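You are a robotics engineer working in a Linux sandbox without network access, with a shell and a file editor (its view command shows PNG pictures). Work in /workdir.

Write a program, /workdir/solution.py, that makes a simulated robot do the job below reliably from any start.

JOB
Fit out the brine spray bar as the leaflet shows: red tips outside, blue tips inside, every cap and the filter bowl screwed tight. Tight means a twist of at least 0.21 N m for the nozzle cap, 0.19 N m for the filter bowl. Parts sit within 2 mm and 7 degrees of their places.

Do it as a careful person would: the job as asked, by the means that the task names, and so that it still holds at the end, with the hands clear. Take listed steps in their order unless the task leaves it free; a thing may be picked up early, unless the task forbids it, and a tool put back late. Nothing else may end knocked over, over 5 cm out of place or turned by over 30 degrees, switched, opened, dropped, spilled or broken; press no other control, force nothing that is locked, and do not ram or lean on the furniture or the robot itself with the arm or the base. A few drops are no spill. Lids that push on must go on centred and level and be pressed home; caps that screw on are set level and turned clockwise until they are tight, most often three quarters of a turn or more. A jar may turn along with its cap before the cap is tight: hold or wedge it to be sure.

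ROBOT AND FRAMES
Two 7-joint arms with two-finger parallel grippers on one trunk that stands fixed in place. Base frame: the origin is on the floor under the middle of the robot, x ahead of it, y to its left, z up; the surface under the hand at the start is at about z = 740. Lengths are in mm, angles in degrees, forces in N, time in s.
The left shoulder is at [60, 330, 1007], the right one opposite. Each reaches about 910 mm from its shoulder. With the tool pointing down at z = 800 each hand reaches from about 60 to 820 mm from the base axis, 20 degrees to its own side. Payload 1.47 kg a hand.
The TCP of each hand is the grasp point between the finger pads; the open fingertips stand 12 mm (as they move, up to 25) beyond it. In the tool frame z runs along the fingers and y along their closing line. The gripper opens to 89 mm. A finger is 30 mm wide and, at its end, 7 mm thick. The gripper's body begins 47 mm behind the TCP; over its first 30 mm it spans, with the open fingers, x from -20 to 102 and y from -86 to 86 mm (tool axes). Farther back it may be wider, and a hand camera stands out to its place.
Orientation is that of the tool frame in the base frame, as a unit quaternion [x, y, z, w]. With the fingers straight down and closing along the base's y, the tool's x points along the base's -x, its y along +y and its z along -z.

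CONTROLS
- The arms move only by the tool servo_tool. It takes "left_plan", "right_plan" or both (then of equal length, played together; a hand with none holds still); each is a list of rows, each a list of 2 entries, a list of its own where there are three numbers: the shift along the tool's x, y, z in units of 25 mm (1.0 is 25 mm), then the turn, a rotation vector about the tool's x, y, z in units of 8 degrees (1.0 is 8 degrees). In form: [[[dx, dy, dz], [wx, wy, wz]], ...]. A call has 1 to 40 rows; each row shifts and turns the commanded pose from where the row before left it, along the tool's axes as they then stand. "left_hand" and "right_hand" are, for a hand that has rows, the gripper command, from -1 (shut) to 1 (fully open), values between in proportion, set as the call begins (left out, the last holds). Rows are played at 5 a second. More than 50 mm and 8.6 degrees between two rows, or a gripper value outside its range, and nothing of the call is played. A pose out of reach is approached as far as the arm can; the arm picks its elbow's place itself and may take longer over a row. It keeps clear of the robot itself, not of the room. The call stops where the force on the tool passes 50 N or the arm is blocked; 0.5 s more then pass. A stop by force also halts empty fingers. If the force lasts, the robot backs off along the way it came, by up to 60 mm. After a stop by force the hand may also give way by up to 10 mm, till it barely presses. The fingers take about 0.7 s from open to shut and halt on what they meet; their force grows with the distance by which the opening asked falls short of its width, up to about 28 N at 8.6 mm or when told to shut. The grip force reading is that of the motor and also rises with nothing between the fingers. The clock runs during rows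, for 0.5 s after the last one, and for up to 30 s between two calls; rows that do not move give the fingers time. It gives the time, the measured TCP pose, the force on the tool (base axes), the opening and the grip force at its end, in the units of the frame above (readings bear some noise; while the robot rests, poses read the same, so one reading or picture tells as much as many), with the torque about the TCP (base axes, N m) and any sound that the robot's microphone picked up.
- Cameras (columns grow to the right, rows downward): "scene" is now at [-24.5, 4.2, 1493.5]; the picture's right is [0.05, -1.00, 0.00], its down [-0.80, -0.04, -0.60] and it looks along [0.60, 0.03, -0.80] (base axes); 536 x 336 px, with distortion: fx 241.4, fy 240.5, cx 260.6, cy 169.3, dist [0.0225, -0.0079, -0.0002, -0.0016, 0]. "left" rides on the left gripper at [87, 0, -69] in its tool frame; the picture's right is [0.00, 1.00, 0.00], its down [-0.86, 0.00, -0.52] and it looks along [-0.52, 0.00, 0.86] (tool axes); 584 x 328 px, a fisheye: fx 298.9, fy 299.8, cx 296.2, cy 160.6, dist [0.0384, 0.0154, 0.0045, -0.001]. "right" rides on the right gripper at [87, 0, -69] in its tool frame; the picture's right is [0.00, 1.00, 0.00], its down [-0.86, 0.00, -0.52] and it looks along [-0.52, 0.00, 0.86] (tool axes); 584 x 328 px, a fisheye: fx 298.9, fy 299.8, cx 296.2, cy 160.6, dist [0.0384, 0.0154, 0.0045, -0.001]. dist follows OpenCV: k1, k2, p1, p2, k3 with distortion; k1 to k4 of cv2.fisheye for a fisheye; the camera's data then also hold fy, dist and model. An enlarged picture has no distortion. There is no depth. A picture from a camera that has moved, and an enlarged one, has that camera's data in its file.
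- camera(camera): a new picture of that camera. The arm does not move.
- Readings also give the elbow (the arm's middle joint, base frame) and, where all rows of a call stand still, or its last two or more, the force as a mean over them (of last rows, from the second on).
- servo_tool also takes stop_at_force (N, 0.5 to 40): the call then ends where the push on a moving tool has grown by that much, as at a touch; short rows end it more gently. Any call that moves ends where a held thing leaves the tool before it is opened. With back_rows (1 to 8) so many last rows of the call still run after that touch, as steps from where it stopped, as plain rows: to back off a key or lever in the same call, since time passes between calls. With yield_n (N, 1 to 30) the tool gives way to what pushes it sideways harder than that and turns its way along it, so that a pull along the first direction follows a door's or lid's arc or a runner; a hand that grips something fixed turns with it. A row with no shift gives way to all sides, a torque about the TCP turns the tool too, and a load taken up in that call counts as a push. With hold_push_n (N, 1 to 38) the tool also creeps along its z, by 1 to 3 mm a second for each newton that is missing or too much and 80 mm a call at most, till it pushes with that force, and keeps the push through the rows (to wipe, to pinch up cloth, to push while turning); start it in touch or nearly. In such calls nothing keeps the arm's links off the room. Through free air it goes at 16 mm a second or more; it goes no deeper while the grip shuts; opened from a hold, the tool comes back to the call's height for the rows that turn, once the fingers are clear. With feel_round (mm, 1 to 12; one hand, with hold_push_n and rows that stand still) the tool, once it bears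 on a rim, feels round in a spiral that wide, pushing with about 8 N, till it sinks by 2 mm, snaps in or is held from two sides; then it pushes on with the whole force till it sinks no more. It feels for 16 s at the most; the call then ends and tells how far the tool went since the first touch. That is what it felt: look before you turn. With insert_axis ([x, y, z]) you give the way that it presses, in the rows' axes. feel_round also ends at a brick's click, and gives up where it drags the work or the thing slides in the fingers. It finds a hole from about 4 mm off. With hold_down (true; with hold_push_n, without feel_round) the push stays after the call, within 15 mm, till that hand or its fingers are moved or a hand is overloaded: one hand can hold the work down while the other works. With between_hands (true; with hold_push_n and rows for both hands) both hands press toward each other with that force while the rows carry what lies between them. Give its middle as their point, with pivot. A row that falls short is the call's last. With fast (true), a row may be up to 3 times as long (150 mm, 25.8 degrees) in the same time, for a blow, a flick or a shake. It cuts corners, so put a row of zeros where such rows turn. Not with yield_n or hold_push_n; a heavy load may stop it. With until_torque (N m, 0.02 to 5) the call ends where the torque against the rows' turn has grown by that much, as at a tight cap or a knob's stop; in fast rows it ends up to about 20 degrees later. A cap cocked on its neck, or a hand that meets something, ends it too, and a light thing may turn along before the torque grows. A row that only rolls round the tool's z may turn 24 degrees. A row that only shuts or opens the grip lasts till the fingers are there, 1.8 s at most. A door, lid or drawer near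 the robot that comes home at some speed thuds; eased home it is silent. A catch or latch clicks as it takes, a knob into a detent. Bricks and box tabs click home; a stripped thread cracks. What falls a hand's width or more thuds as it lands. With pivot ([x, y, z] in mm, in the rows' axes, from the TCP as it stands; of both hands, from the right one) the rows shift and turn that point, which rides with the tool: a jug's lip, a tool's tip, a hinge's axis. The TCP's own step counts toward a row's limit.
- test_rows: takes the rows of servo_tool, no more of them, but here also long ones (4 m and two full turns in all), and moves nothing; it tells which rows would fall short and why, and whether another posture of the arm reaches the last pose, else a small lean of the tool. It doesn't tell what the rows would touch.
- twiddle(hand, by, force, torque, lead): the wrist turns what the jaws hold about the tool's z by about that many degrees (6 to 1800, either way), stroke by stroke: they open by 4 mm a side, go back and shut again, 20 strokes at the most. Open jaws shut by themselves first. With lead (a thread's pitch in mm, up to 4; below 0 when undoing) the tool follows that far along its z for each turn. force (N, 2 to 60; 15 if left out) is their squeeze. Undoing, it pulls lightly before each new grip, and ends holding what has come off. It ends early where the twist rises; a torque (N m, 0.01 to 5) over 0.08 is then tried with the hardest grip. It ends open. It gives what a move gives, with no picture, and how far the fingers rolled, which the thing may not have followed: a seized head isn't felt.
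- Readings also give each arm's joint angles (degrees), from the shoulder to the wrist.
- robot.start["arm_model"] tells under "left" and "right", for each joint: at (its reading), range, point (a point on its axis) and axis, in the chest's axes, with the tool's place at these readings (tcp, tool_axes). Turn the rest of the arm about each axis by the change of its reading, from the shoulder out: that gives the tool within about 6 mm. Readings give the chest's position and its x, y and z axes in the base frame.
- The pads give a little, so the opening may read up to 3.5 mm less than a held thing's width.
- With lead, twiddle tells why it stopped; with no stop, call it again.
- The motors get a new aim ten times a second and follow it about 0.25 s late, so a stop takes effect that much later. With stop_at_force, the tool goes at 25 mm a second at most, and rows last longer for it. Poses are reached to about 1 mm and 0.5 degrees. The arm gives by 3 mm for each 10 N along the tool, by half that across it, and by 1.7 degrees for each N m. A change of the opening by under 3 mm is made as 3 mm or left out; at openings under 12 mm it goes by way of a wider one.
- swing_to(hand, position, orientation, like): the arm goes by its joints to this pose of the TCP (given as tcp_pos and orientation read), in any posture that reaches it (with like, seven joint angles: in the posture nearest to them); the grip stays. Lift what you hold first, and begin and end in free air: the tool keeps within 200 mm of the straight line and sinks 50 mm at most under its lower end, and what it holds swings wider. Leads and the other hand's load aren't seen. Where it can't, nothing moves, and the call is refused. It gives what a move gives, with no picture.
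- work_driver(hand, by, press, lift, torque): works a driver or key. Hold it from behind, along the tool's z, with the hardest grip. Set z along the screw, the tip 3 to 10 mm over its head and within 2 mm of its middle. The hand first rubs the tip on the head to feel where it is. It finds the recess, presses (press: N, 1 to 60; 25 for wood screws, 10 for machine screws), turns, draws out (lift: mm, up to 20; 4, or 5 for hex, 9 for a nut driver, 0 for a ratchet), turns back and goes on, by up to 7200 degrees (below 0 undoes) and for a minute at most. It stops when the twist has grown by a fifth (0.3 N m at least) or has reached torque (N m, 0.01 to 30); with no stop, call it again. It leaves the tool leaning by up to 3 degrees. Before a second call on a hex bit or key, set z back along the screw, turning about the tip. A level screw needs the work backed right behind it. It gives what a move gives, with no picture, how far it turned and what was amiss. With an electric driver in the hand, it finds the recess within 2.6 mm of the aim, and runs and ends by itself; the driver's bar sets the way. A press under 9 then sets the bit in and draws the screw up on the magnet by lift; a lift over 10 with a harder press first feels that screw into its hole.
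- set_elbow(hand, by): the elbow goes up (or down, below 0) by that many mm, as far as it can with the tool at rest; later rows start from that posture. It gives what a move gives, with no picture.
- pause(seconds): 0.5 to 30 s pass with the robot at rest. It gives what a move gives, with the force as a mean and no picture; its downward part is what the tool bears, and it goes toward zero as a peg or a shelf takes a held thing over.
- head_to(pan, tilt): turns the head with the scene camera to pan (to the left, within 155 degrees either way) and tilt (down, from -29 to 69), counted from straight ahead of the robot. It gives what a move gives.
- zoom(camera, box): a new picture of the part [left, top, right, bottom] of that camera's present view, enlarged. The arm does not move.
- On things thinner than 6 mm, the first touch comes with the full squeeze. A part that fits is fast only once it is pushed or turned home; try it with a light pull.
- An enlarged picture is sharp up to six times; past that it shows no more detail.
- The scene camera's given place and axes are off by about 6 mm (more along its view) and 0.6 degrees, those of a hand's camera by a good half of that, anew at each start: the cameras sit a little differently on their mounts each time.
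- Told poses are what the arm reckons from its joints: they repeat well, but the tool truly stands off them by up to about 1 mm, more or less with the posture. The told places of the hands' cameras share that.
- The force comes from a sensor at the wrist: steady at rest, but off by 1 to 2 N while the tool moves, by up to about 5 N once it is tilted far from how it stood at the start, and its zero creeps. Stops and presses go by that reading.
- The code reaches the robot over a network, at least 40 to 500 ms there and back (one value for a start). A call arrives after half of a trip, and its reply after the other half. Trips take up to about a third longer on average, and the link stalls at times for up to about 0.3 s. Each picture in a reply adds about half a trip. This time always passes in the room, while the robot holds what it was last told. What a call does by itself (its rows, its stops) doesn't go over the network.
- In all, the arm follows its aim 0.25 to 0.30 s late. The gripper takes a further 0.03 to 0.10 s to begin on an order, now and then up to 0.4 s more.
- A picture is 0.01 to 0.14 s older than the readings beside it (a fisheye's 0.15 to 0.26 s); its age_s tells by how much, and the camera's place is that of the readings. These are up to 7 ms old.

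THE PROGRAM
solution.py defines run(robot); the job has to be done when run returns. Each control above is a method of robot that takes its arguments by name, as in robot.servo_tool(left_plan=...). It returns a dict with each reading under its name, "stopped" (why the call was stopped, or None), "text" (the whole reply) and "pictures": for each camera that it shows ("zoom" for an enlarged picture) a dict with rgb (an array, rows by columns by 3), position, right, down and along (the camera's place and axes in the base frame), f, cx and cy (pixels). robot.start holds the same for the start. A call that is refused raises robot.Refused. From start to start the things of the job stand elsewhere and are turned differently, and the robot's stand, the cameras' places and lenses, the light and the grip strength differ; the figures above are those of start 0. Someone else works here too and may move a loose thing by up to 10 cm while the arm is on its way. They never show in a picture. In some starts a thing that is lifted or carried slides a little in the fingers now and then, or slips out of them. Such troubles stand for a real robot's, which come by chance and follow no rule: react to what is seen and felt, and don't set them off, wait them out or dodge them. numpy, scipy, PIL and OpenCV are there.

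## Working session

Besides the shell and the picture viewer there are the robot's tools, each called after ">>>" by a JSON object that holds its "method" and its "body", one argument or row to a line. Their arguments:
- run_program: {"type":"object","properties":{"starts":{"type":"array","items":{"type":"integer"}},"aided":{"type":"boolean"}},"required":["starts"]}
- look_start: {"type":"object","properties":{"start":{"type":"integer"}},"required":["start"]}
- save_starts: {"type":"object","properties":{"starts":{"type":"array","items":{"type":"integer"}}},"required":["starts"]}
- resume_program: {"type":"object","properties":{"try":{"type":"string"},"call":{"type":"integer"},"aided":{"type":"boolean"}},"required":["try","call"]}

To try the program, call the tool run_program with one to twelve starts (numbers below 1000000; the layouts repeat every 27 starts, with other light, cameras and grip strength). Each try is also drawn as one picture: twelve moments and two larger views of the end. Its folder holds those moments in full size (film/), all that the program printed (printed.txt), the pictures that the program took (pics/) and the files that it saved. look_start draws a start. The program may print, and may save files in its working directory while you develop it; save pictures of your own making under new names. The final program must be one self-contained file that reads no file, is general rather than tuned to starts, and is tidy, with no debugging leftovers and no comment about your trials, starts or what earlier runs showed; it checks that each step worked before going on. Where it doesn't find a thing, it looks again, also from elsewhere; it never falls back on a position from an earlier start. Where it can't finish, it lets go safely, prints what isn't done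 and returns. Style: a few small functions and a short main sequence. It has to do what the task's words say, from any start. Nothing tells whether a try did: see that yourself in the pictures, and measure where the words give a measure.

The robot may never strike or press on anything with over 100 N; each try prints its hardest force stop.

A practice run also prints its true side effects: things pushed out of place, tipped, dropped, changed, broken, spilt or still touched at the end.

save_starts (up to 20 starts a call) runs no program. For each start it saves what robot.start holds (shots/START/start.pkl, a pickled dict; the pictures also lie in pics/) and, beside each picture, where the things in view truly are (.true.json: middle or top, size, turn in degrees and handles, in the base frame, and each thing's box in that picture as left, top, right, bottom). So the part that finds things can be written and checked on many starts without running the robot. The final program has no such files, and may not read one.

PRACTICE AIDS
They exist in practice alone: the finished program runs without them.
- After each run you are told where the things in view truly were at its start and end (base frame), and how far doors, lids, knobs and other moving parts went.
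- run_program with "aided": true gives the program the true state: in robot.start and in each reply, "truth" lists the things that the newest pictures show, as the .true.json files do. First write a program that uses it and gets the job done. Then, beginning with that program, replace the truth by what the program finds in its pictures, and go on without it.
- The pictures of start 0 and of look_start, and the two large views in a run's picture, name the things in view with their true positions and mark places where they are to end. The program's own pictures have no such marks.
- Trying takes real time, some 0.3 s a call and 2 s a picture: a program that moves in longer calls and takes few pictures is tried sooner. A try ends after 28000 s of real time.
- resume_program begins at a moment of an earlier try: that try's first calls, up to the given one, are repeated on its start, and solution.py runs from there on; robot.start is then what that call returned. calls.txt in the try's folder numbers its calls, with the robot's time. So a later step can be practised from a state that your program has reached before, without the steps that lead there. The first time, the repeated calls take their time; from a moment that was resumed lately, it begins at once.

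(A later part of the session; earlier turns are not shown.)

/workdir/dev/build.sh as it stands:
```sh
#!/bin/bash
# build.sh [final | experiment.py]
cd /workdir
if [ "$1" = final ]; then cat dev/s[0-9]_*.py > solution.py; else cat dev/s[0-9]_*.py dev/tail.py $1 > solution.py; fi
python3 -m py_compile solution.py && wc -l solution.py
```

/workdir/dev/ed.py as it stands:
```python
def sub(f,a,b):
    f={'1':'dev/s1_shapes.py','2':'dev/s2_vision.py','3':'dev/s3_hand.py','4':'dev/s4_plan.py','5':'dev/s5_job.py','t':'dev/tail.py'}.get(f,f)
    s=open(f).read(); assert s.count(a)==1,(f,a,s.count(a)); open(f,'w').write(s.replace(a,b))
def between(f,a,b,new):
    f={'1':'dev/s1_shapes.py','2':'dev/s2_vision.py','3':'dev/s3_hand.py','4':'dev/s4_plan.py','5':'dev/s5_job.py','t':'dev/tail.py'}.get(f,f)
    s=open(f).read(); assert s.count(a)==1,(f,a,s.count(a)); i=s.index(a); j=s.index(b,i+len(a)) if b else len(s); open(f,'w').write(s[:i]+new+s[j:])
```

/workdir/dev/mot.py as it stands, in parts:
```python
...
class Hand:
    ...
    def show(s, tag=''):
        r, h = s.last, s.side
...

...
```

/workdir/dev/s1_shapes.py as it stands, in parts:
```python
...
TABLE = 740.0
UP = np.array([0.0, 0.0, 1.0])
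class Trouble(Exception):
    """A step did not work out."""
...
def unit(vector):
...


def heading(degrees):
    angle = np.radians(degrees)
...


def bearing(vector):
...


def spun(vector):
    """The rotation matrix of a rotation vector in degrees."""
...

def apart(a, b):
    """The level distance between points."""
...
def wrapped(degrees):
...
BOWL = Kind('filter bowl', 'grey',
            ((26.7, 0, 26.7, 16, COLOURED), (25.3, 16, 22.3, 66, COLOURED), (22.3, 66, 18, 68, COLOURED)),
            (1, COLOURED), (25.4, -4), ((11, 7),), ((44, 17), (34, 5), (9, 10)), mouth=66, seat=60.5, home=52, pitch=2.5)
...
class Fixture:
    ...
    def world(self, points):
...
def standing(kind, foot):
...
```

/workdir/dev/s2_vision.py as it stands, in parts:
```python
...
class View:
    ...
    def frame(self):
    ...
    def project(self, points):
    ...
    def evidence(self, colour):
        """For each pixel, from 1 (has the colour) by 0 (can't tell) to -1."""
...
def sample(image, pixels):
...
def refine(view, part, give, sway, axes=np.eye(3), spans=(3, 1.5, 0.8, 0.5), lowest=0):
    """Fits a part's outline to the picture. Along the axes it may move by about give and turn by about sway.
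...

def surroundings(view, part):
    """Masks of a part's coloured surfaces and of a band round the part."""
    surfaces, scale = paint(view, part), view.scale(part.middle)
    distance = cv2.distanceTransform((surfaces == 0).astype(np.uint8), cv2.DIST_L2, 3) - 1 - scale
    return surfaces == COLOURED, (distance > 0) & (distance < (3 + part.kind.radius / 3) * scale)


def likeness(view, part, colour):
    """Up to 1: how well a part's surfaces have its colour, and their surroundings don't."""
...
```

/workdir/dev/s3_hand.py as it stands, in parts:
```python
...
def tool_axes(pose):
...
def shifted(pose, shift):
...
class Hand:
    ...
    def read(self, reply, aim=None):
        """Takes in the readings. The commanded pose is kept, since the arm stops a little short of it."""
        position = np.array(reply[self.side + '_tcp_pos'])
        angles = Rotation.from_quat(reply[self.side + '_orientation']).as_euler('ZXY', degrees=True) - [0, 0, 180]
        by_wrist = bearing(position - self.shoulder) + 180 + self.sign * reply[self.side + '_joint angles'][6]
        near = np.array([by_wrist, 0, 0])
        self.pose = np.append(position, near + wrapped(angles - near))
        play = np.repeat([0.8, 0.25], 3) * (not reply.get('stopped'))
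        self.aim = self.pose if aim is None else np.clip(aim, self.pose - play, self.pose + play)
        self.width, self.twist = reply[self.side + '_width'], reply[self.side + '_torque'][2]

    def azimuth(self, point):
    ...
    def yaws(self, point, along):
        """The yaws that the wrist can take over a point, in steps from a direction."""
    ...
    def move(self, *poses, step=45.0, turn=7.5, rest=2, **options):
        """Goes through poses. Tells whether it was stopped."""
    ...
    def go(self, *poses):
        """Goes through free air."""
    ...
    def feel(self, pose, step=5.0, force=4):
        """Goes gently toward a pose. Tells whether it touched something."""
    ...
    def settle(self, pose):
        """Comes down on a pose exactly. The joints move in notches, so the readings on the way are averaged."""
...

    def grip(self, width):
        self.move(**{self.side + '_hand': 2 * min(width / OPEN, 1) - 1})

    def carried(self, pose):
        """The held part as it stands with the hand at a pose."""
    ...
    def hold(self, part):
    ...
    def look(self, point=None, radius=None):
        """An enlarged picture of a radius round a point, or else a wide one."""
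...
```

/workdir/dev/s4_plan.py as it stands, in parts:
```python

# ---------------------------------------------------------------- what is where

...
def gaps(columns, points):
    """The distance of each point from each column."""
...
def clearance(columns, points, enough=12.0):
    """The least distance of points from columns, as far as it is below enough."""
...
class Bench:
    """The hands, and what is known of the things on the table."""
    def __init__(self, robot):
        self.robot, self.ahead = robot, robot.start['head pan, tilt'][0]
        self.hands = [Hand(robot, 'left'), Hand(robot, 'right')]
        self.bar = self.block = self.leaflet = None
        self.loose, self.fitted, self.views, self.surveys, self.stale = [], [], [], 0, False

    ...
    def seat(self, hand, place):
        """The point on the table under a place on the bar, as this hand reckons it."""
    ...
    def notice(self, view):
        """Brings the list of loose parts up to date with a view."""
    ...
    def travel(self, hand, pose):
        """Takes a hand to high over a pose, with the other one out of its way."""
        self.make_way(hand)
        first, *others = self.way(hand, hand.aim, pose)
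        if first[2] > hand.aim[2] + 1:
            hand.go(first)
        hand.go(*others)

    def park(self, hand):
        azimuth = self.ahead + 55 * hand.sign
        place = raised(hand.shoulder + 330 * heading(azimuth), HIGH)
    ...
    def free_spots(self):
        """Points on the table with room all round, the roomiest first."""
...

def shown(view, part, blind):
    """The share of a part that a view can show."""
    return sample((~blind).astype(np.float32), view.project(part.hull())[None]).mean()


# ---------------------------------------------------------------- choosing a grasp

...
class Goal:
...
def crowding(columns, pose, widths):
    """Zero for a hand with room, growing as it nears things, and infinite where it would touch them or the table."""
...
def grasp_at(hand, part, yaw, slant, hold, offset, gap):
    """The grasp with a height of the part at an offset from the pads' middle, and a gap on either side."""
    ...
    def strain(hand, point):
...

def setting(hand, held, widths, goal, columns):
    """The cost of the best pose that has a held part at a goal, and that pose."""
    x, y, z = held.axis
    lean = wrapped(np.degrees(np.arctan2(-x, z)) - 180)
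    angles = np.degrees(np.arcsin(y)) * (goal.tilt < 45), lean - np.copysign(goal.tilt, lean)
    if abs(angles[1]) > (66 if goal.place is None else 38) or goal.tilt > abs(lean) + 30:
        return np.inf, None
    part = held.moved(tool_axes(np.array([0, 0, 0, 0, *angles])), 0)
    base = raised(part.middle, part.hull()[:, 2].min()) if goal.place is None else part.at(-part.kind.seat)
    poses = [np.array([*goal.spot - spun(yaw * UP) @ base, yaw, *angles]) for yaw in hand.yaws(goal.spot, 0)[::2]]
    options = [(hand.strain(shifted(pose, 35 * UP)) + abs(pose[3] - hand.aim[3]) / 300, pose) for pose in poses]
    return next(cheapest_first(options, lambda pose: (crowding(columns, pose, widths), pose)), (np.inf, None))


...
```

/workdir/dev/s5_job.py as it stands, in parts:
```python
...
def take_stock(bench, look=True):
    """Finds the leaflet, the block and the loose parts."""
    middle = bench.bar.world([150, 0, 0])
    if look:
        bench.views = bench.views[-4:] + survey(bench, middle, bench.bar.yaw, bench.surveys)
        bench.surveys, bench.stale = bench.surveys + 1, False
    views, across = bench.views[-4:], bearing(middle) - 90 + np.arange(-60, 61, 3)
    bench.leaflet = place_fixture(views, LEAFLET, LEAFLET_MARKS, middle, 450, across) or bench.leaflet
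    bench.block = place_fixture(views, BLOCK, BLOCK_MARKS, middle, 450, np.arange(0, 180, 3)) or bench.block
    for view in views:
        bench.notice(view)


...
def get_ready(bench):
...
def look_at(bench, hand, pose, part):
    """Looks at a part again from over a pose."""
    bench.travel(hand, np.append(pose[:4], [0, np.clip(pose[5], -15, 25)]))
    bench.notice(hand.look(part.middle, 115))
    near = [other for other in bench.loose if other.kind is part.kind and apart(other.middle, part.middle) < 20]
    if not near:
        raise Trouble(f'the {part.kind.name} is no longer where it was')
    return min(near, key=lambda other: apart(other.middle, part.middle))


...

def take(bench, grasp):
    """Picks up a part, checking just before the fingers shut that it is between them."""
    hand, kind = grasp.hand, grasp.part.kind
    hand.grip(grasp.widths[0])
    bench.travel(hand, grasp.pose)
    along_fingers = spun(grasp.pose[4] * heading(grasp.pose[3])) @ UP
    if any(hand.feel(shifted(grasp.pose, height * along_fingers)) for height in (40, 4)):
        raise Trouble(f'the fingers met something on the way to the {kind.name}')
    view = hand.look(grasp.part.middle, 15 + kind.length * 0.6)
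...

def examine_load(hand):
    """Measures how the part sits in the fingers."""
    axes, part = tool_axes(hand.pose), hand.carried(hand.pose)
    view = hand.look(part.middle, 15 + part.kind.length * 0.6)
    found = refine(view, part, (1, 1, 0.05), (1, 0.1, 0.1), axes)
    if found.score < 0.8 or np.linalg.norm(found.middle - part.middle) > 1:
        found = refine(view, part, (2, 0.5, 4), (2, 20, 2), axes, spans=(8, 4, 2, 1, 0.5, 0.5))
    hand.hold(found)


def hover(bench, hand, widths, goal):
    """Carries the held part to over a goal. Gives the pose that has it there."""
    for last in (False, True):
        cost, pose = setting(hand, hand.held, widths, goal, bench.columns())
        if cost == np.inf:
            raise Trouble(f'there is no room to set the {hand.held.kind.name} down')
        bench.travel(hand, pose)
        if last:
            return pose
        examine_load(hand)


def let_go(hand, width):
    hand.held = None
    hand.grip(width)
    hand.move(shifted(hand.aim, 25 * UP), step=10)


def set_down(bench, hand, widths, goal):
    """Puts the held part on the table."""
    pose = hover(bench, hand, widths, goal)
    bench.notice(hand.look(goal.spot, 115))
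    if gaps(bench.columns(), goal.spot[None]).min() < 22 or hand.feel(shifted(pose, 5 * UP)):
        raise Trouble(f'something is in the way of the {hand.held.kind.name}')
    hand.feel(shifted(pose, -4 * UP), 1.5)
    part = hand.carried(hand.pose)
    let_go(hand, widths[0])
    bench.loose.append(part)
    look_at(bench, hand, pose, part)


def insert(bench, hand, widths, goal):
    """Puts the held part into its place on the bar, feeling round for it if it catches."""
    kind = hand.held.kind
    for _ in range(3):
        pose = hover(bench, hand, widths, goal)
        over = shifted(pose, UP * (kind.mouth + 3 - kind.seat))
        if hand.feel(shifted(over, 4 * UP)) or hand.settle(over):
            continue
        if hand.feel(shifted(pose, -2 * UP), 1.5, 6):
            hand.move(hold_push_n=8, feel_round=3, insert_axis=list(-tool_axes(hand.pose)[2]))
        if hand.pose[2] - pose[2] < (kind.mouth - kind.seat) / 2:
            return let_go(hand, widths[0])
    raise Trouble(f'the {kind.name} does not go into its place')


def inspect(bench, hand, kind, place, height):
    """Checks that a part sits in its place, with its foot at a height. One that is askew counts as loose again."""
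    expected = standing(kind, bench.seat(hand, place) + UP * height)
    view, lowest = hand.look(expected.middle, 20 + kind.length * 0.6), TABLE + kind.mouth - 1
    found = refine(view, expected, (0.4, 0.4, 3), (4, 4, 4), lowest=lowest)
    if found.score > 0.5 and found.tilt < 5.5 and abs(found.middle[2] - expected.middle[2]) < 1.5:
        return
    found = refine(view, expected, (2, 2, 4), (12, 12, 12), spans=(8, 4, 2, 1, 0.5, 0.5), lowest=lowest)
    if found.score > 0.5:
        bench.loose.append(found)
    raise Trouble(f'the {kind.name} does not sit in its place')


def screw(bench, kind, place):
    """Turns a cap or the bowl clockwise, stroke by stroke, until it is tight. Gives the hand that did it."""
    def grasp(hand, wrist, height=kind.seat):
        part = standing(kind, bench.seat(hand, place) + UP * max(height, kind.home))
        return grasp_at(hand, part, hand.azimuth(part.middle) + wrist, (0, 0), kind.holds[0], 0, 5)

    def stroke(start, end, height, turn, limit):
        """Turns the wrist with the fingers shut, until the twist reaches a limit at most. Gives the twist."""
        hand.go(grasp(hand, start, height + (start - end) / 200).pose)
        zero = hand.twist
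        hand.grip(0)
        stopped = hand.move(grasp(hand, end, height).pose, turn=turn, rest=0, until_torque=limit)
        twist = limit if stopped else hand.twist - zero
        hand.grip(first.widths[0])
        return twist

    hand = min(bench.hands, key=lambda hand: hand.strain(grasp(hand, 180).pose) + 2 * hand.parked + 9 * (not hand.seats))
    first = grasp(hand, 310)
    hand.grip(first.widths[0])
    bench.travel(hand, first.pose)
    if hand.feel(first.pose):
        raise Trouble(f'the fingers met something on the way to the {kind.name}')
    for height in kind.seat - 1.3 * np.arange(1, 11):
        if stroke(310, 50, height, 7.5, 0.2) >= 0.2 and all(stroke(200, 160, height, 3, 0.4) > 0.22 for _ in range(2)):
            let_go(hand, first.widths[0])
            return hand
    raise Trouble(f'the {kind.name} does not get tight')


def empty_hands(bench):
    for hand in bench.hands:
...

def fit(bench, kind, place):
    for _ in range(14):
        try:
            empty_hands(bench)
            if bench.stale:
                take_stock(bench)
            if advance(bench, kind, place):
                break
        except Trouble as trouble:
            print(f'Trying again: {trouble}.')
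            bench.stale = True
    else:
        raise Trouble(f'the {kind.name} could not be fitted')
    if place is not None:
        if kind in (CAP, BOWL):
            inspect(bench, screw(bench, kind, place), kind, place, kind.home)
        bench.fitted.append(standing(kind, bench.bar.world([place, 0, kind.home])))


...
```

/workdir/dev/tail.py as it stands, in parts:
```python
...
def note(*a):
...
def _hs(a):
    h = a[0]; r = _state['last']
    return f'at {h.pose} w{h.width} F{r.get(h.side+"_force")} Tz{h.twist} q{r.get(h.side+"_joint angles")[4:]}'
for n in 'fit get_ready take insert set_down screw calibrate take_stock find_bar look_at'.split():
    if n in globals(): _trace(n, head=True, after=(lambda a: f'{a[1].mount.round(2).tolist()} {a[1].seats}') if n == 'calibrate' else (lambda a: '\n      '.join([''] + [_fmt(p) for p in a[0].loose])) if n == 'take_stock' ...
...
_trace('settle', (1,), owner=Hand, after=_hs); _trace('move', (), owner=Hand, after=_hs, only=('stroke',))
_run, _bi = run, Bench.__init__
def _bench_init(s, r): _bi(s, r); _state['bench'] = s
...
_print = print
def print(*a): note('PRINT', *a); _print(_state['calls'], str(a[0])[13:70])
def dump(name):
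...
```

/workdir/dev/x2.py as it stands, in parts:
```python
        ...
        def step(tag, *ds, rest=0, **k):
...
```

```bash
cd /workdir && head -12 dev/s4_plan.py && python3 - <<'E'
import sys; sys.path.insert(0,'dev')
from ed import *
between('4','def shown(','# -------','')
sub('2','''def surroundings(''','''def shown(view, part, blind):
    """The share of a part that a view can show."""
    return sample((~blind).astype(np.float32), view.project(part.hull())[None]).mean()


def surroundings(''')

# hands
sub('3','''        by_wrist = bearing(position - self.shoulder) + 180 + self.sign * reply[self.side + '_joint angles'][6]
        near = np.array([by_wrist, 0, 0])
''','''        self.joints = reply[self.side + '_joint angles']
        near = np.array([self.azimuth(position) + 180 + self.sign * self.joints[6], 0, 0])
''')
sub('3','''    def grip(self, width):''','''    def raise_elbow(self):
        """Undoes the twist that the forearm gathers as the elbow sinks."""
        if abs(self.joints[4]) > 30:
            self.read(self.robot.set_elbow(hand=self.side, by=200), self.aim)

    def grip(self, width):''')
sub('4','''        hand.go(*others)

    def park''','''        hand.go(*others)
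        hand.raise_elbow()

    def park''')

between('5','def take(','def examine_load','''def lift(hand):
    """Draws the held part straight up. What is caught is let go."""
    if hand.feel(shifted(hand.aim, 30 * UP), force=15):
        name = hand.held.kind.name
        let_go(hand, hand.width + 10)
        raise Trouble(f'the {name} is caught')


def let_go(hand, width):
    hand.held = None
    hand.grip(width)
    hand.move(shifted(hand.aim, 25 * UP), step=10)


def take(bench, grasp):
    """Picks up a part, checking just before the fingers shut that it is between them."""
    hand, kind = grasp.hand, grasp.part.kind
    hand.grip(grasp.widths[0])
    bench.travel(hand, grasp.pose)
    bench.loose.remove(grasp.part)
    along_fingers = spun(grasp.pose[4] * heading(grasp.pose[3])) @ UP
    if any(hand.feel(shifted(grasp.pose, height * along_fingers)) for height in (40, 4)):
        raise Trouble(f'the fingers met something on the way to the {kind.name}')
    view = hand.look(grasp.part.middle, 15 + kind.length * 0.6)
    part = refine(view, grasp.part, (2, 2, 0.1), (0.2, 0.2, 5), spans=(4, 2, 1, 0.5))
    if part.score < 0.6 and likeness(view, part, view.evidence(kind.colour)) < 0.2:
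        raise Trouble(f'the {kind.name} is not between the fingers')
    by_size = refine(view, part, (1, 1, 1), (0.1, 0.1, 0.1), spans=(0.8, 0.5))
    if by_size.score > 0.85 and part.tilt < 1 and kind is not BOWL:
        hand.mount[:3] += (part.middle - by_size.middle) @ view.frame()[1]
    hand.settle(shifted(grasp.pose, part.middle - grasp.part.middle))
    hand.grip(0)
    if not grasp.widths[1] - 3.5 < hand.width < 2 * kind.radius + 2:
        let_go(hand, grasp.widths[0])
        raise Trouble(f'the fingers did not shut on the {kind.name}')
    hand.hold(part)
    hand.held.middle[1], hand.held.axis = 0, unit(hand.held.axis * [1, 0, 1])
    columns, hull = bench.columns(), hand.carried(hand.pose).hull()
    escapes = [distance * direction for distance in (0, 3, 6, 10) for direction in heading(np.arange(0, 360, 30))]
    escape = max(escapes, key=lambda shift: min(clearance(columns, hull + shift), 2))
    hand.feel(shifted(hand.aim, escape + 2 * UP), 2)
    lift(hand)


''')
between('5','def examine_load','def hover','''def examine_load(hand):
    """Measures how the part sits in the fingers. It may have slid along them or swung between them."""
    axes, part = tool_axes(hand.pose), hand.carried(hand.pose)
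    view = hand.look(part.middle, 15 + part.kind.length * 0.6)
    found = refine(view, part, (1, 1, 0.05), (1, 0.1, 0.1), axes)
    if found.score < 0.75 or np.linalg.norm(found.middle - part.middle) > 1.2:
        fits = [refine(view, part, (1.5, 0.5, 4), (1, sway, 1), axes, spans=(8, 4, 2, 1, 0.5, 0.5)[skip:])
                for sway in (0.5, 20) for skip in (0, 2)]
        found = max(fits, key=lambda fit: fit.score - 0.1 * (fit.axis @ part.axis < 0.999))
    if found.score > 0.55:
        hand.hold(found)


''')
between('5','def let_go(hand, width):\n    hand.held = None\n    hand.grip(width)\n    hand.move(shifted(hand.aim, 25 * UP), step=10)\n\n\ndef set_down','def inspect','''def set_down(bench, hand, widths, goal):
    """Puts the held part on the table."""
    pose = hover(bench, hand, widths, goal)
    bench.notice(hand.look(goal.spot, 115))
    if gaps(bench.columns(), goal.spot[None]).min() < 22:
        raise Trouble(f'something is in the way of the {hand.held.kind.name}')
    if not hand.feel(shifted(pose, 6 * UP)):
        hand.feel(shifted(pose, -4 * UP), 1.5)
    part = hand.carried(hand.pose)
    let_go(hand, widths[0])
    bench.loose.append(part)
    look_at(bench, hand, pose, part)


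def put_away(bench, hand):
    """Lowers whatever a hand still holds onto a free spot, as upright as it can."""
    width, lean, columns = round(hand.width) + 12, np.clip(righting(hand.held), -30, 30), bench.columns()
    poses = [np.array([*spot + 35 * UP, yaw, 0, lean])
             for spot, _ in bench.free_spots()[:60] for yaw in hand.yaws(spot, 0)[::6]]
    pose = min(poses, key=lambda pose: hand.strain(pose) + crowding(columns, pose, (width,)))
    bench.travel(hand, pose)
    hand.feel(shifted(pose, -12 * UP), 2.5)
    let_go(hand, width)


def insert(bench, hand, widths, goal):
    """Puts the held part into its place on the bar, feeling round for it if it catches."""
    kind = hand.held.kind
    for _ in range(3):
        pose = hover(bench, hand, widths, goal)
        over, deep_enough = shifted(pose, UP * (kind.mouth + 3 - kind.seat)), pose[2] + (kind.mouth - kind.seat) / 2
        if not (hand.feel(shifted(over, 4 * UP)) or hand.settle(over)):
            if hand.feel(shifted(pose, -2 * UP), 1.5, 6) and (kind is not BOWL or hand.pose[2] > pose[2] + 1.2):
                hand.move(hold_push_n=8, feel_round=3, insert_axis=list(-tool_axes(hand.pose)[2]))
            if hand.pose[2] < deep_enough:
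                return let_go(hand, widths[0])
        lift(hand)
    raise Trouble(f'the {kind.name} does not go into its place')


''')
sub('5','''    view, lowest = hand.look(expected.middle, 20 + kind.length * 0.6), TABLE + kind.mouth - 1
''','''    view, lowest = hand.look(expected.middle, 20 + kind.length * 0.6), 0 if kind.pitch else TABLE + kind.mouth - 1
''')
between('5','def screw(','# ------','''def screw(bench, kind, place):
    """Turns a cap or the bowl clockwise, stroke by stroke, until it is tight. Gives the hand that did it."""
    def grasp(hand, wrist, turned):
        part = standing(kind, bench.seat(hand, place) + UP * max(kind.seat - kind.pitch * turned / 360, kind.home))
        return grasp_at(hand, part, hand.azimuth(part.middle) + wrist, (0, 0), kind.holds[0], 0, 5)

    def stroke(start, end, turned, turn, limit):
        """Turns the wrist with the fingers shut, until the twist reaches a limit at most. Gives the twist."""
        hand.go(grasp(hand, start, turned).pose)
        zero = hand.twist
        hand.grip(0)
        stopped = hand.move(grasp(hand, end, turned + start - end).pose, turn=turn, rest=0, until_torque=limit)
        twist = limit if stopped else hand.twist - zero
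        hand.grip(first.widths[0])
        return twist

    hand = min(bench.hands, key=lambda hand: hand.strain(grasp(hand, 180, 0).pose) + 2 * hand.parked + 9 * (not hand.seats))
    first = grasp(hand, 310, 0)
    hand.grip(first.widths[0])
    bench.travel(hand, first.pose)
    if hand.feel(first.pose):
        raise Trouble(f'the fingers met something on the way to the {kind.name}')
    for turned in range(0, 2600, 260):
        if stroke(310, 50, turned, 7.5, 0.2) >= 0.2 and all(stroke(200, 160, turned + 130, 3, 0.4) > 0.22 for _ in range(2)):
            let_go(hand, first.widths[0])
            return hand
    raise Trouble(f'the {kind.name} does not get tight')


''')
between('5','def fit(',None,'''def persist(bench, step, *arguments):
    """Repeats a step until it tells that it is done. After a mishap the hands are emptied and the table is viewed anew."""
    mishap = None
    for _ in range(12):
        try:
            if mishap:
                for hand in bench.hands:
                    if hand.held:
                        put_away(bench, hand)
                if bench.bar:
                    take_stock(bench)
            mishap = None
            if step(bench, *arguments):
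                return
        except (Trouble, bench.robot.Refused) as trouble:
            print(f'Trying again: {trouble}.')
            mishap = trouble
    raise Trouble(mishap or 'the part does not come to rest as it is put down')


def tighten(bench, kind, place):
    inspect(bench, screw(bench, kind, place), kind, place, kind.home)
    return True


def fit(bench, kind, place):
    persist(bench, advance, kind, place)
    if place is not None:
        bench.fitted.append(standing(kind, bench.bar.world([place, 0, kind.home])))
        if kind.pitch:
            inspect(bench, screw(bench, kind, place), kind, place, kind.home)


def clear_hands(bench):
    for hand in bench.hands:
        try:
            if hand.held:
                put_away(bench, hand)
            bench.park(hand)
        except (Trouble, bench.robot.Refused) as trouble:
            print(f'The {hand.side} hand is not clear: {trouble}.')


def run(robot):
    bench, done = Bench(robot), 0
    try:
        get_ready(bench)
        for done, (kind, place) in enumerate(STEPS):
            fit(bench, kind, place)
    except (Trouble, robot.Refused) as trouble:
        print(f'Stopped: {trouble}. Not done:', ', '.join(kind.name for kind, place in STEPS[done:] if place is not None))
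    clear_hands(bench)
''')
between('5','def tighten(','def fit(','')
sub('4','''def setting(hand, held, widths, goal, columns):
    """The cost of the best pose that has a held part at a goal, and that pose."""
    x, y, z = held.axis
    lean = wrapped(np.degrees(np.arctan2(-x, z)) - 180)
    angles = np.degrees(np.arcsin(y)) * (goal.tilt < 45), lean - np.copysign(goal.tilt, lean)
''','''def righting(held):
    """The lean of the hand at which a held part is upright."""
    return np.degrees(np.arctan2(held.axis[0], -held.axis[2]))


def setting(hand, held, widths, goal, columns):
    """The cost of the best pose that has a held part at a goal, and that pose."""
    lean = righting(held)
    angles = np.degrees(np.arcsin(held.axis[1])) * (goal.tilt < 45), lean - np.copysign(goal.tilt, lean)
''')
sub('4','self.loose, self.fitted, self.views, self.surveys, self.stale = [], [], [], 0, False','self.loose, self.fitted, self.views, self.surveys = [], [], [], 0')
sub('5','bench.surveys, bench.stale = bench.surveys + 1, False','bench.surveys += 1')
sub('5','apart(other.middle, part.middle) < 20]','apart(other.middle, part.middle) < 15 + part.kind.radius]')
# tracing
sub('t',"_print(_state['calls'], str(a[0])[13:70])","_print(_state['calls'], ' '.join(map(str, a)).replace('Trying again: the', '').replace('Trying again:', '')[:60])")
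sub('t',"q{r.get(h.side+\"_joint angles\")[4:]}'","q{r.get(h.side+\"_joint angles\")[4:]} e{r.get(h.side+\"_elbow\")[2]:.0f}'")
sub('t',"'fit get_ready take insert set_down screw calibrate take_stock find_bar look_at'","'fit get_ready take insert set_down screw calibrate take_stock find_bar look_at put_away'")
sub('t',"_run, _bi = run","""_go = Hand.go
def _go2(s, *p):
    a = s.aim
    try: _go(s, *p)
    except Trouble: note('GO from', a, 'to', p[-1], _hs([s]), _state['last']['text'][:300].replace('\\n', ' ')); raise
Hand.go = _go2
_re = Hand.raise_elbow
def _re2(s):
    n = _state['calls']; b = _hs([s]).split(' q')[1]; _re(s)
    if _state['calls'] > n: note('elbow', b, '->', _hs([s]))
Hand.raise_elbow = _re2
_run, _bi = run""")
E
python3 -c "
import numpy as np
for x,z in ((.2,-.98),(-.5,-.86),(.9,.4)): print((np.degrees(np.arctan2(-x,z))-180+180)%360-180, np.degrees(np.arctan2(x,-z)))"
cat > dev/x4.py <<'E'
STEPS = STEPS[-3:]
E
dev/build.sh dev/x4.py
```

```text
# ---------------------------------------------------------------- what is where

def columns_of(things):
    return np.array([column for thing in things for column in thing.columns()]).reshape(-1, 7)


def gaps(columns, points):
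    """The distance of each point from each column."""
    x, y, yaw, length, width, radius, top = columns.T
    dx, dy, (cos, sin, _) = points[:, :1] - x, points[:, 1:2] - y, heading(yaw).T
    level = np.hypot(np.maximum(abs(dx * cos + dy * sin) - length, 0), np.maximum(abs(dy * cos - dx * sin) - width, 0))
11.534620653644708 11.534620653644717
-30.173520029644322 -30.173520029644333
113.9624889745782 113.96248897457819
1364 solution.py
```

>>> {"method": "run_program", "body": {
  "starts": [0,1,3,6]
}}

```text
start 0: the program ran to its end; ended at 569 s after 277 calls; force stops 0; side effects: none; picture: runs/020_start0/film.png
truly, at the start (base frame, mm): tip strainer middle [635.0, 181.0, 754.0], turned 34.0 degrees; red spray tip middle [379.0, 20.0, 749.0], turned 159.0 degrees; tip strainer middle [662.0, 4.0, 754.0], turned -173.0 degrees; blue spray tip middle [468.0, -294.0, 749.0], turned -24.0 degrees; tip strainer middle [580.0, -23.0, 754.0], turned -102.0 degrees; blue spray tip middle [420.0, 6.0, 749.0], turned -18.0 degrees; tip strainer middle [515.0, -2.0, 754.0], turned -176.0 degrees; red spray tip middle [373.0, -152.0, 749.0], turned 180.0 degrees; filter screen middle [680.0, -55.0, 770.0], turned 82.0 degrees; nozzle cap middle [412.0, 195.0, 748.0], turned -174.0 degrees; nozzle cap middle [582.0, 281.0, 748.0], turned -59.0 degrees; nozzle cap middle [646.0, -205.0, 748.0], turned 155.0 degrees; nozzle cap middle [396.0, -202.0, 748.0], turned 135.0 degrees; filter bowl middle [486.0, 343.0, 765.0], turned -37.0 degrees; strainer block middle [490.0, 120.0, 749.0], turned -90.0 degrees
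truly, at the end (base frame, mm): tip strainer middle [600.0, 167.0, 746.0], turned 122.0 degrees; red spray tip middle [379.0, 20.0, 749.0], turned 159.0 degrees; tip strainer middle [662.0, 4.0, 754.0], turned -173.0 degrees; blue spray tip middle [468.0, -294.0, 749.0], turned -24.0 degrees; tip strainer middle [580.0, -23.0, 754.0], turned -102.0 degrees; blue spray tip middle [420.0, 6.0, 749.0], turned -18.0 degrees; tip strainer middle [515.0, -2.0, 754.0], turned -176.0 degrees; red spray tip middle [373.0, -152.0, 749.0], turned 180.0 degrees; nozzle cap middle [412.0, 195.0, 748.0], turned -174.0 degrees; nozzle cap middle [582.0, 281.0, 748.0], turned -59.0 degrees; nozzle cap middle [646.0, -205.0, 748.0], turned 155.0 degrees; nozzle cap middle [396.0, -202.0, 748.0], turned 135.0 degrees; filter bowl middle [600.0, 120.0, 826.0], turned -59.0 degrees
127  filter bowl slipped out of the fingers.
275 The left hand is not clear: the left hand did not get to whe

start 1: the program ran to its end; ended at 620 s after 323 calls; force stops 0; side effects: none; picture: runs/020_start1/film.png
truly, at the start (base frame, mm): tip strainer middle [540.0, 299.0, 754.0], turned 165.0 degrees; red spray tip middle [569.0, -284.0, 749.0], turned 118.0 degrees; tip strainer middle [421.0, 57.0, 754.0], turned 48.0 degrees; blue spray tip middle [646.0, -429.0, 749.0], turned 135.0 degrees; tip strainer middle [642.0, -107.0, 754.0], turned -122.0 degrees; blue spray tip middle [538.0, -17.0, 749.0], turned 111.0 degrees; tip strainer middle [747.0, 346.0, 754.0], turned -146.0 degrees; red spray tip middle [539.0, 58.0, 749.0], turned 109.0 degrees; filter screen middle [634.0, 15.0, 770.0], turned 131.0 degrees; nozzle cap middle [567.0, 212.0, 748.0], turned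 7.0 degrees; nozzle cap middle [426.0, 221.0, 748.0], turned 66.0 degrees; nozzle cap middle [399.0, -59.0, 748.0], turned 27.0 degrees; nozzle cap middle [499.0, -97.0, 748.0], turned -101.0 degrees; filter bowl middle [623.0, 307.0, 765.0], turned -47.0 degrees; strainer block middle [490.0, 170.0, 749.0], turned -90.0 degrees
truly, at the end (base frame, mm): tip strainer middle [540.0, 299.0, 754.0], turned 165.0 degrees; red spray tip middle [569.0, -284.0, 749.0], turned 118.0 degrees; tip strainer middle [421.0, 57.0, 754.0], turned 48.0 degrees; blue spray tip middle [646.0, -429.0, 749.0], turned 135.0 degrees; tip strainer middle [642.0, -107.0, 754.0], turned -122.0 degrees; blue spray tip middle [538.0, -17.0, 749.0], turned 111.0 degrees; tip strainer middle [747.0, 346.0, 754.0], turned -146.0 degrees; red spray tip middle [539.0, 58.0, 749.0], turned 109.0 degrees; filter screen middle [601.0, 170.0, 822.0], turned 132.0 degrees; nozzle cap middle [567.0, 212.0, 748.0], turned 7.0 degrees; nozzle cap middle [426.0, 221.0, 748.0], turned 66.0 degrees; nozzle cap middle [399.0, -59.0, 748.0], turned 27.0 degrees; nozzle cap middle [499.0, -97.0, 748.0], turned -101.0 degrees; filter bowl middle [600.0, 170.0, 826.0], turned 111.0 degrees
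174  left hand did not get to where it was sent.
319 Stopped: the filter bowl does not sit in its place. Not done

start 3: the program ran to its end; ended at 469 s after 251 calls; force stops 0; side effects: none; picture: runs/020_start3/film.png
truly, at the start (base frame, mm): tip strainer middle [585.0, 266.0, 754.0], turned 27.0 degrees; red spray tip middle [681.0, -266.0, 749.0], turned 89.0 degrees; tip strainer middle [673.0, 88.0, 754.0], turned -43.0 degrees; blue spray tip middle [683.0, -363.0, 749.0], turned -176.0 degrees; tip strainer middle [366.0, 73.0, 754.0], turned -142.0 degrees; blue spray tip middle [662.0, 49.0, 749.0], turned 174.0 degrees; tip strainer middle [531.0, -112.0, 754.0], turned -100.0 degrees; red spray tip middle [490.0, -392.0, 749.0], turned -159.0 degrees; filter screen middle [562.0, 92.0, 770.0], turned 93.0 degrees; nozzle cap middle [553.0, 145.0, 748.0], turned -69.0 degrees; nozzle cap middle [599.0, 220.0, 748.0], turned 11.0 degrees; nozzle cap middle [424.0, -269.0, 748.0], turned 77.0 degrees; nozzle cap middle [515.0, -277.0, 748.0], turned 13.0 degrees; filter bowl middle [464.0, -171.0, 765.0], turned 102.0 degrees; strainer block middle [490.0, 70.0, 749.0], turned -90.0 degrees
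truly, at the end (base frame, mm): tip strainer middle [585.0, 266.0, 754.0], turned 27.0 degrees; red spray tip middle [681.0, -266.0, 749.0], turned 89.0 degrees; tip strainer middle [673.0, 88.0, 754.0], turned -43.0 degrees; blue spray tip middle [683.0, -363.0, 749.0], turned -176.0 degrees; tip strainer middle [366.0, 73.0, 754.0], turned -142.0 degrees; blue spray tip middle [662.0, 49.0, 749.0], turned 174.0 degrees; tip strainer middle [531.0, -112.0, 754.0], turned -100.0 degrees; red spray tip middle [490.0, -392.0, 749.0], turned -159.0 degrees; filter screen middle [601.0, 70.0, 822.0], turned 3.0 degrees; nozzle cap middle [553.0, 145.0, 748.0], turned -69.0 degrees; nozzle cap middle [599.0, 220.0, 748.0], turned 11.0 degrees; nozzle cap middle [424.0, -269.0, 748.0], turned 77.0 degrees; nozzle cap middle [515.0, -277.0, 748.0], turned 13.0 degrees; filter bowl middle [600.0, 70.0, 826.0], turned -99.0 degrees
134  no filter screen was found.
247 Stopped: the filter bowl does not sit in its place. Not done

start 6: the program ran to its end; ended at 443 s after 221 calls; force stops 0; side effects: none; picture: runs/020_start6/film.png
truly, at the start (base frame, mm): tip strainer middle [750.0, 178.0, 754.0], turned 27.0 degrees; red spray tip middle [708.0, -311.0, 749.0], turned 138.0 degrees; tip strainer middle [655.0, 5.0, 754.0], turned -58.0 degrees; blue spray tip middle [596.0, -30.0, 749.0], turned -42.0 degrees; tip strainer middle [640.0, 413.0, 754.0], turned 45.0 degrees; tip strainer middle [652.0, -139.0, 754.0], turned 153.0 degrees; red spray tip middle [579.0, -316.0, 749.0], turned -167.0 degrees; filter screen middle [624.0, -189.0, 770.0], turned -106.0 degrees; nozzle cap middle [671.0, 188.0, 748.0], turned 19.0 degrees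; nozzle cap middle [498.0, -38.0, 748.0], turned 153.0 degrees; nozzle cap middle [586.0, -86.0, 748.0], turned -83.0 degrees; nozzle cap middle [539.0, -152.0, 748.0], turned 66.0 degrees; filter bowl middle [505.0, 180.0, 765.0], turned 12.0 degrees; strainer block middle [590.0, 120.0, 749.0], turned -90.0 degrees
truly, at the end (base frame, mm): tip strainer middle [750.0, 178.0, 754.0], turned 27.0 degrees; red spray tip middle [708.0, -311.0, 749.0], turned 138.0 degrees; tip strainer middle [655.0, 5.0, 754.0], turned -58.0 degrees; blue spray tip middle [596.0, -30.0, 749.0], turned -42.0 degrees; tip strainer middle [640.0, 413.0, 754.0], turned 45.0 degrees; tip strainer middle [652.0, -139.0, 754.0], turned 153.0 degrees; red spray tip middle [579.0, -316.0, 749.0], turned -167.0 degrees; filter screen middle [701.0, 119.0, 822.0], turned -106.0 degrees; nozzle cap middle [671.0, 188.0, 748.0], turned 19.0 degrees; nozzle cap middle [498.0, -38.0, 748.0], turned 153.0 degrees; nozzle cap middle [586.0, -86.0, 748.0], turned -83.0 degrees; nozzle cap middle [539.0, -152.0, 748.0], turned 66.0 degrees; filter bowl middle [700.0, 120.0, 826.0], turned -159.0 degrees
217 Stopped: the filter bowl does not sit in its place. Not done
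```

```bash
cd /workdir && W=260 dev/lg 020_start0 100 130 "detect|place_fix|test_rows"; echo; W=400 dev/lg 020_start0 215 280 "detect|place_fix|test_rows|refine"; for s in 1 3 6; do echo; grep -E "GO |refine.*826|inspect filter bowl|inspect .* filter bowl" runs/020_start$s/log.txt | sed 's/  */ /g' | cut -c1-420; done
```

```text
 102 189 find_landmark V102 -> <bore of a nozzle [599.29, -55.13, 816.82] t0.0 b-73 s0.93> 
 106 199 find_landmark V106 -> <bore of a nozzle [599.92, -136.02, 816.31] t0.0 b-5 s0.83> 
 106 199 <calibrate -> None [0.77, 0.9, -1.11, 0.11, -0.11, 0.15] {95: array([599.8, 24.6, 740. ]), 175: array([599.7, -55.4, 740. ]), 255: array([599.3, -135.6, 740. ])} 
 106 199 > take_stock 
 106 199 <take_stock -> None 
 106 199 > fit filter bowl None
 107 199 choose_grasp <filter bowl [484.66, 343.9, 765.4] t94.0 b-39 s0.97> None -> (G[left [496.1 334.5 768.5 320.7 0. 52. ] rel320 (61, 47) held[6.7 0. 13.6]], Goal[[700.2 319. ] None 0]) 
 108 205 > look_at left [496.1 334.5 768.5 320.7 0. 52. ] <filter bowl [484.66, 343.9, 765.4] t94.0 b-39 s0.97>
 111 214 <look_at -> <filter bowl [486.16, 341.94, 765.41] t94.0 b-37 s0.99> 
 112 214 choose_grasp <filter bowl [486.16, 341.94, 765.41] t94.0 b-37 s0.99> None -> (G[left [498. 333. 768.5 323.1 0. 52. ] rel323 (61, 47) held[6.7 0. 13.6]], Goal[[700.2 319. ] None 0]) 
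 112 214 > take G[left [498. 333. 768.5 323.1 0. 52. ] rel323 (61, 47) held[6.7 0. 13.6]]
 113 217 grip 61 -> None w60.3 gf0.0 
 118 226 refine V118 <filter bowl [486.16, 341.94, 765.41] t94.0 b-37 s0.99> -> <filter bowl [486.89, 342.11, 765.41] t94.0 b-36 s0.76> 
 118 226 refine V118 <filter bowl [486.89, 342.11, 765.41] t94.0 b-36 s0.76> -> <filter bowl [486.9, 342.12, 765.43] t94.0 b-36 s0.76> 
 122 230 settle [498.7 333.2 768.5 323.1 0. 52. ] -> None at [498.4 333.2 768.7 322.8 -0.2 52.2] w60.3 F[0.4, 0.1, 0.0] Tz0.03 q[-15.1, 93.1, 157.7] e1160 
 123 232 grip 0 -> None w49.9 gf27.7 
 125 235 > set_down left (61, 47) Goal[[700.2 319. ] None 0]
 127 239 stopped: in row 8 (left hand): the held thing left the tool; the commanded p 
 127 239 GO from [498.9 333.2 883.6 323. -0. 52. ] to [696.6 322.1 904.3 320. 0. -41.9] at [613.1 327.8 895.7 321.2 0.1 -2.4] w0.0 F[0.2, 0.0, -0.2] Tz0.0 q[4.8, 54.0, 137.8] e1268 time_s: 238.9 left_tcp_pos: [613.1, 327.8, 895.7] left_orientation: [0.332, 0.9
 127 239 ! set_down Trouble('the filter bowl slipped out of the fingers')
 127 239 PRINT Trying again: the filter bowl slipped out of the fingers.
 127 239 > take_stock 

 222 424 settle [441.7 319.4 766.3 139.9 0. 0. ] -> None at [441.7 319.6 766.4 140. -0.2 -0.1] w64.5 F[0.5, 0.4, -0.3] Tz0.01 q[-2.1, 25.0, -36.9] e1291 
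 223 425 grip 0 -> None w53.6 gf27.7 
 225 428 > insert left (65, 53) Goal[[599.9 119.6] 0 0.0]
 228 432 examine_load -> None <filter bowl [0.03, -0.04, -7.62] t179.9 b3 s0.93>[0.002, 0.0, -1.0] 
 230 436 feel [599.9 119.6 839.4 100. 0. 0.1] -> False at [599.6 118.9 839.1 99.8 -0.1 0.3] w53.6 F[0.3, 0.3, -0.5] Tz0.01 q[-8.7, 51.6, -53.3] e1237 
 234 440 settle [599.9 119.6 835.4 100. 0. 0.1] -> None at [599.6 120.1 835.6 99.8 -0.3 -0.2] w53.6 F[0.1, 0.3, -0.7] Tz0.0 q[-9.2, 51.5, -52.9] e1236 
 235 442 feel [599.9 119.6 824.9 100. 0. 0.1] -> False at [599.7 119.7 826.4 100.2 -0.2 -0.1] w53.6 F[-0.1, 1.2, 2.4] Tz-0.04 q[-9.4, 50.2, -52.4] e1233 
 238 445 inspect left filter bowl 0 60.50 -> None 
 238 445 > screw filter bowl 0
 242 458 feel [599.9 119.6 826.7 288.7 0. 0. ] -> False at [599.4 119.6 826.1 288.7 -0.1 -0.1] w61.9 F[-0.2, -0.1, -0.2] Tz0.0 q[7.7, 50.2, 125.0] e1234 
 245 469 move -> False at [599.8 119.9 825. 28.7 0.1 -0. ] w54.1 F[-1.4, 0.7, 3.9] Tz0.05 q[-24.5, 53.2, -114.5] e1221 
 249 489 move -> False at [600. 119.9 821.6 29. -0.1 -0.1] w54.1 F[1.1, -0.3, -2.4] Tz-0.03 q[-23.6, 52.1, -114.7] e1222 
 253 508 move -> False at [600.5 120.3 821.2 29. -0. -0.1] w54.1 F[0.2, 1.5, 3.6] Tz0.04 q[-24.7, 52.6, -114.2] e1220 
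 257 527 move -> False at [599.8 120. 818.1 28.9 -0. -0.1] w54.1 F[2.3, -1.2, -4.0] Tz0.0 q[-24.0, 51.9, -114.5] e1220 
 261 541 stopped: in row 5 (left hand): the torque grew by the amount asked; the comm 
 261 541 move -> True at [599.7 119. 823.5 261.4 -0.2 -0. ] w54.1 F[0.9, -1.0, 0.5] Tz-0.25 q[6.3, 49.8, 98.7] e1233 
 265 551 stopped: in row 7 (left hand): the torque grew by the amount asked; the comm 
 265 551 move -> True at [599.9 119.8 818.9 164.4 -0.1 -0. ] w54.1 F[0.6, 0.0, 0.0] Tz-0.34 q[-5.6, 49.0, 9.3] e1232 
 269 556 stopped: in row 3 (left hand): the torque grew by the amount asked; the comm 
 269 556 move -> True at [600. 119.8 819.3 176.3 0.2 0.1] w54.1 F[1.1, -0.2, 0.1] Tz-0.35 q[-3.9, 48.7, 20.2] e1233 
 272 560 <screw -> left 
 273 560 inspect left filter bowl 0 52 -> None 
 275 567 GO from [600. 119.8 910.5 176.7 0.2 0.1] to [234.6 610.1 1050. 256. 0. 0. ] at [230.6 606.8 1050.7 256.5 -0. 0.2] w62.9 F[0.1, -0.1, -0.1] Tz0.0 q[-12.6, 80.6, 31.2] e1278 time_s: 566.8 left_tcp_pos: [230.6, 606.8, 1050.7] left_orientation: [0.785, 0.619, 0.001, -0.001] left_force: [0.1, -0.1, -0.1] left_mean force: [-0.34, -0.27, 0.14] left_torque: [0.01, 0.01, 0.0] left_width: 62.9 left
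 275 567 PRINT The left hand is not clear: the left hand did not get to where it was sent.

 174 315 GO from [ 405. -221. 878. 260. 0. -15.] to [ 239.5 607.1 1050. 357.1 0. 0. ] at [ 237.6 608.2 1045. 357.4 -0.2 -0.1] w64.7 F[0.3, -0.1, -0.2] Tz0.01 q[-16.5, 80.9, 136.5] e1274 time_s: 314.9 left_tcp_pos: [237.6, 608.2, 1045.0] left_orientation: [0.023, 1.0, -0.002, 0.001] left_force: [0.3, -0.1, -0.2] left_mean force: [-0.31, -0.03, -0.04] left_torque: [0.0, 0.03, 0.01] left_width: 64.7 left_grip_force: 0.1
 284 502 inspect left filter bowl 0 60.50 -> None 
 319 612 refine V319 <filter bowl [599.77, 169.86, 826.0] t0.0 b0 s0.00> -> <filter bowl [599.99, 169.61, 828.12] t2.0 b-179 s0.95> 
 319 612 refine V319 <filter bowl [599.77, 169.86, 826.0] t0.0 b0 s0.00> -> <filter bowl [601.88, 169.59, 828.74] t1.7 b-12 s0.98> 
 319 612 ! inspect Trouble('the filter bowl does not sit in its place')

 212 353 inspect left filter bowl 0 60.50 -> None 
 247 461 refine V247 <filter bowl [599.6, 69.22, 826.0] t0.0 b0 s0.00> -> <filter bowl [599.8, 69.05, 828.16] t1.9 b172 s0.91> 
 247 461 refine V247 <filter bowl [599.6, 69.22, 826.0] t0.0 b0 s0.00> -> <filter bowl [600.81, 68.83, 828.47] t0.3 b-8 s0.94> 
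 247 461 ! inspect Trouble('the filter bowl does not sit in its place')

 182 320 inspect left filter bowl 0 60.50 -> None 
 217 433 refine V217 <filter bowl [699.74, 119.76, 826.0] t0.0 b0 s0.00> -> <filter bowl [699.8, 119.28, 827.55] t0.7 b-159 s0.94> 
 217 433 refine V217 <filter bowl [699.74, 119.76, 826.0] t0.0 b0 s0.00> -> <filter bowl [701.17, 119.08, 828.02] t2.1 b-13 s0.98> 
 217 433 ! inspect Trouble('the filter bowl does not sit in its place')
```

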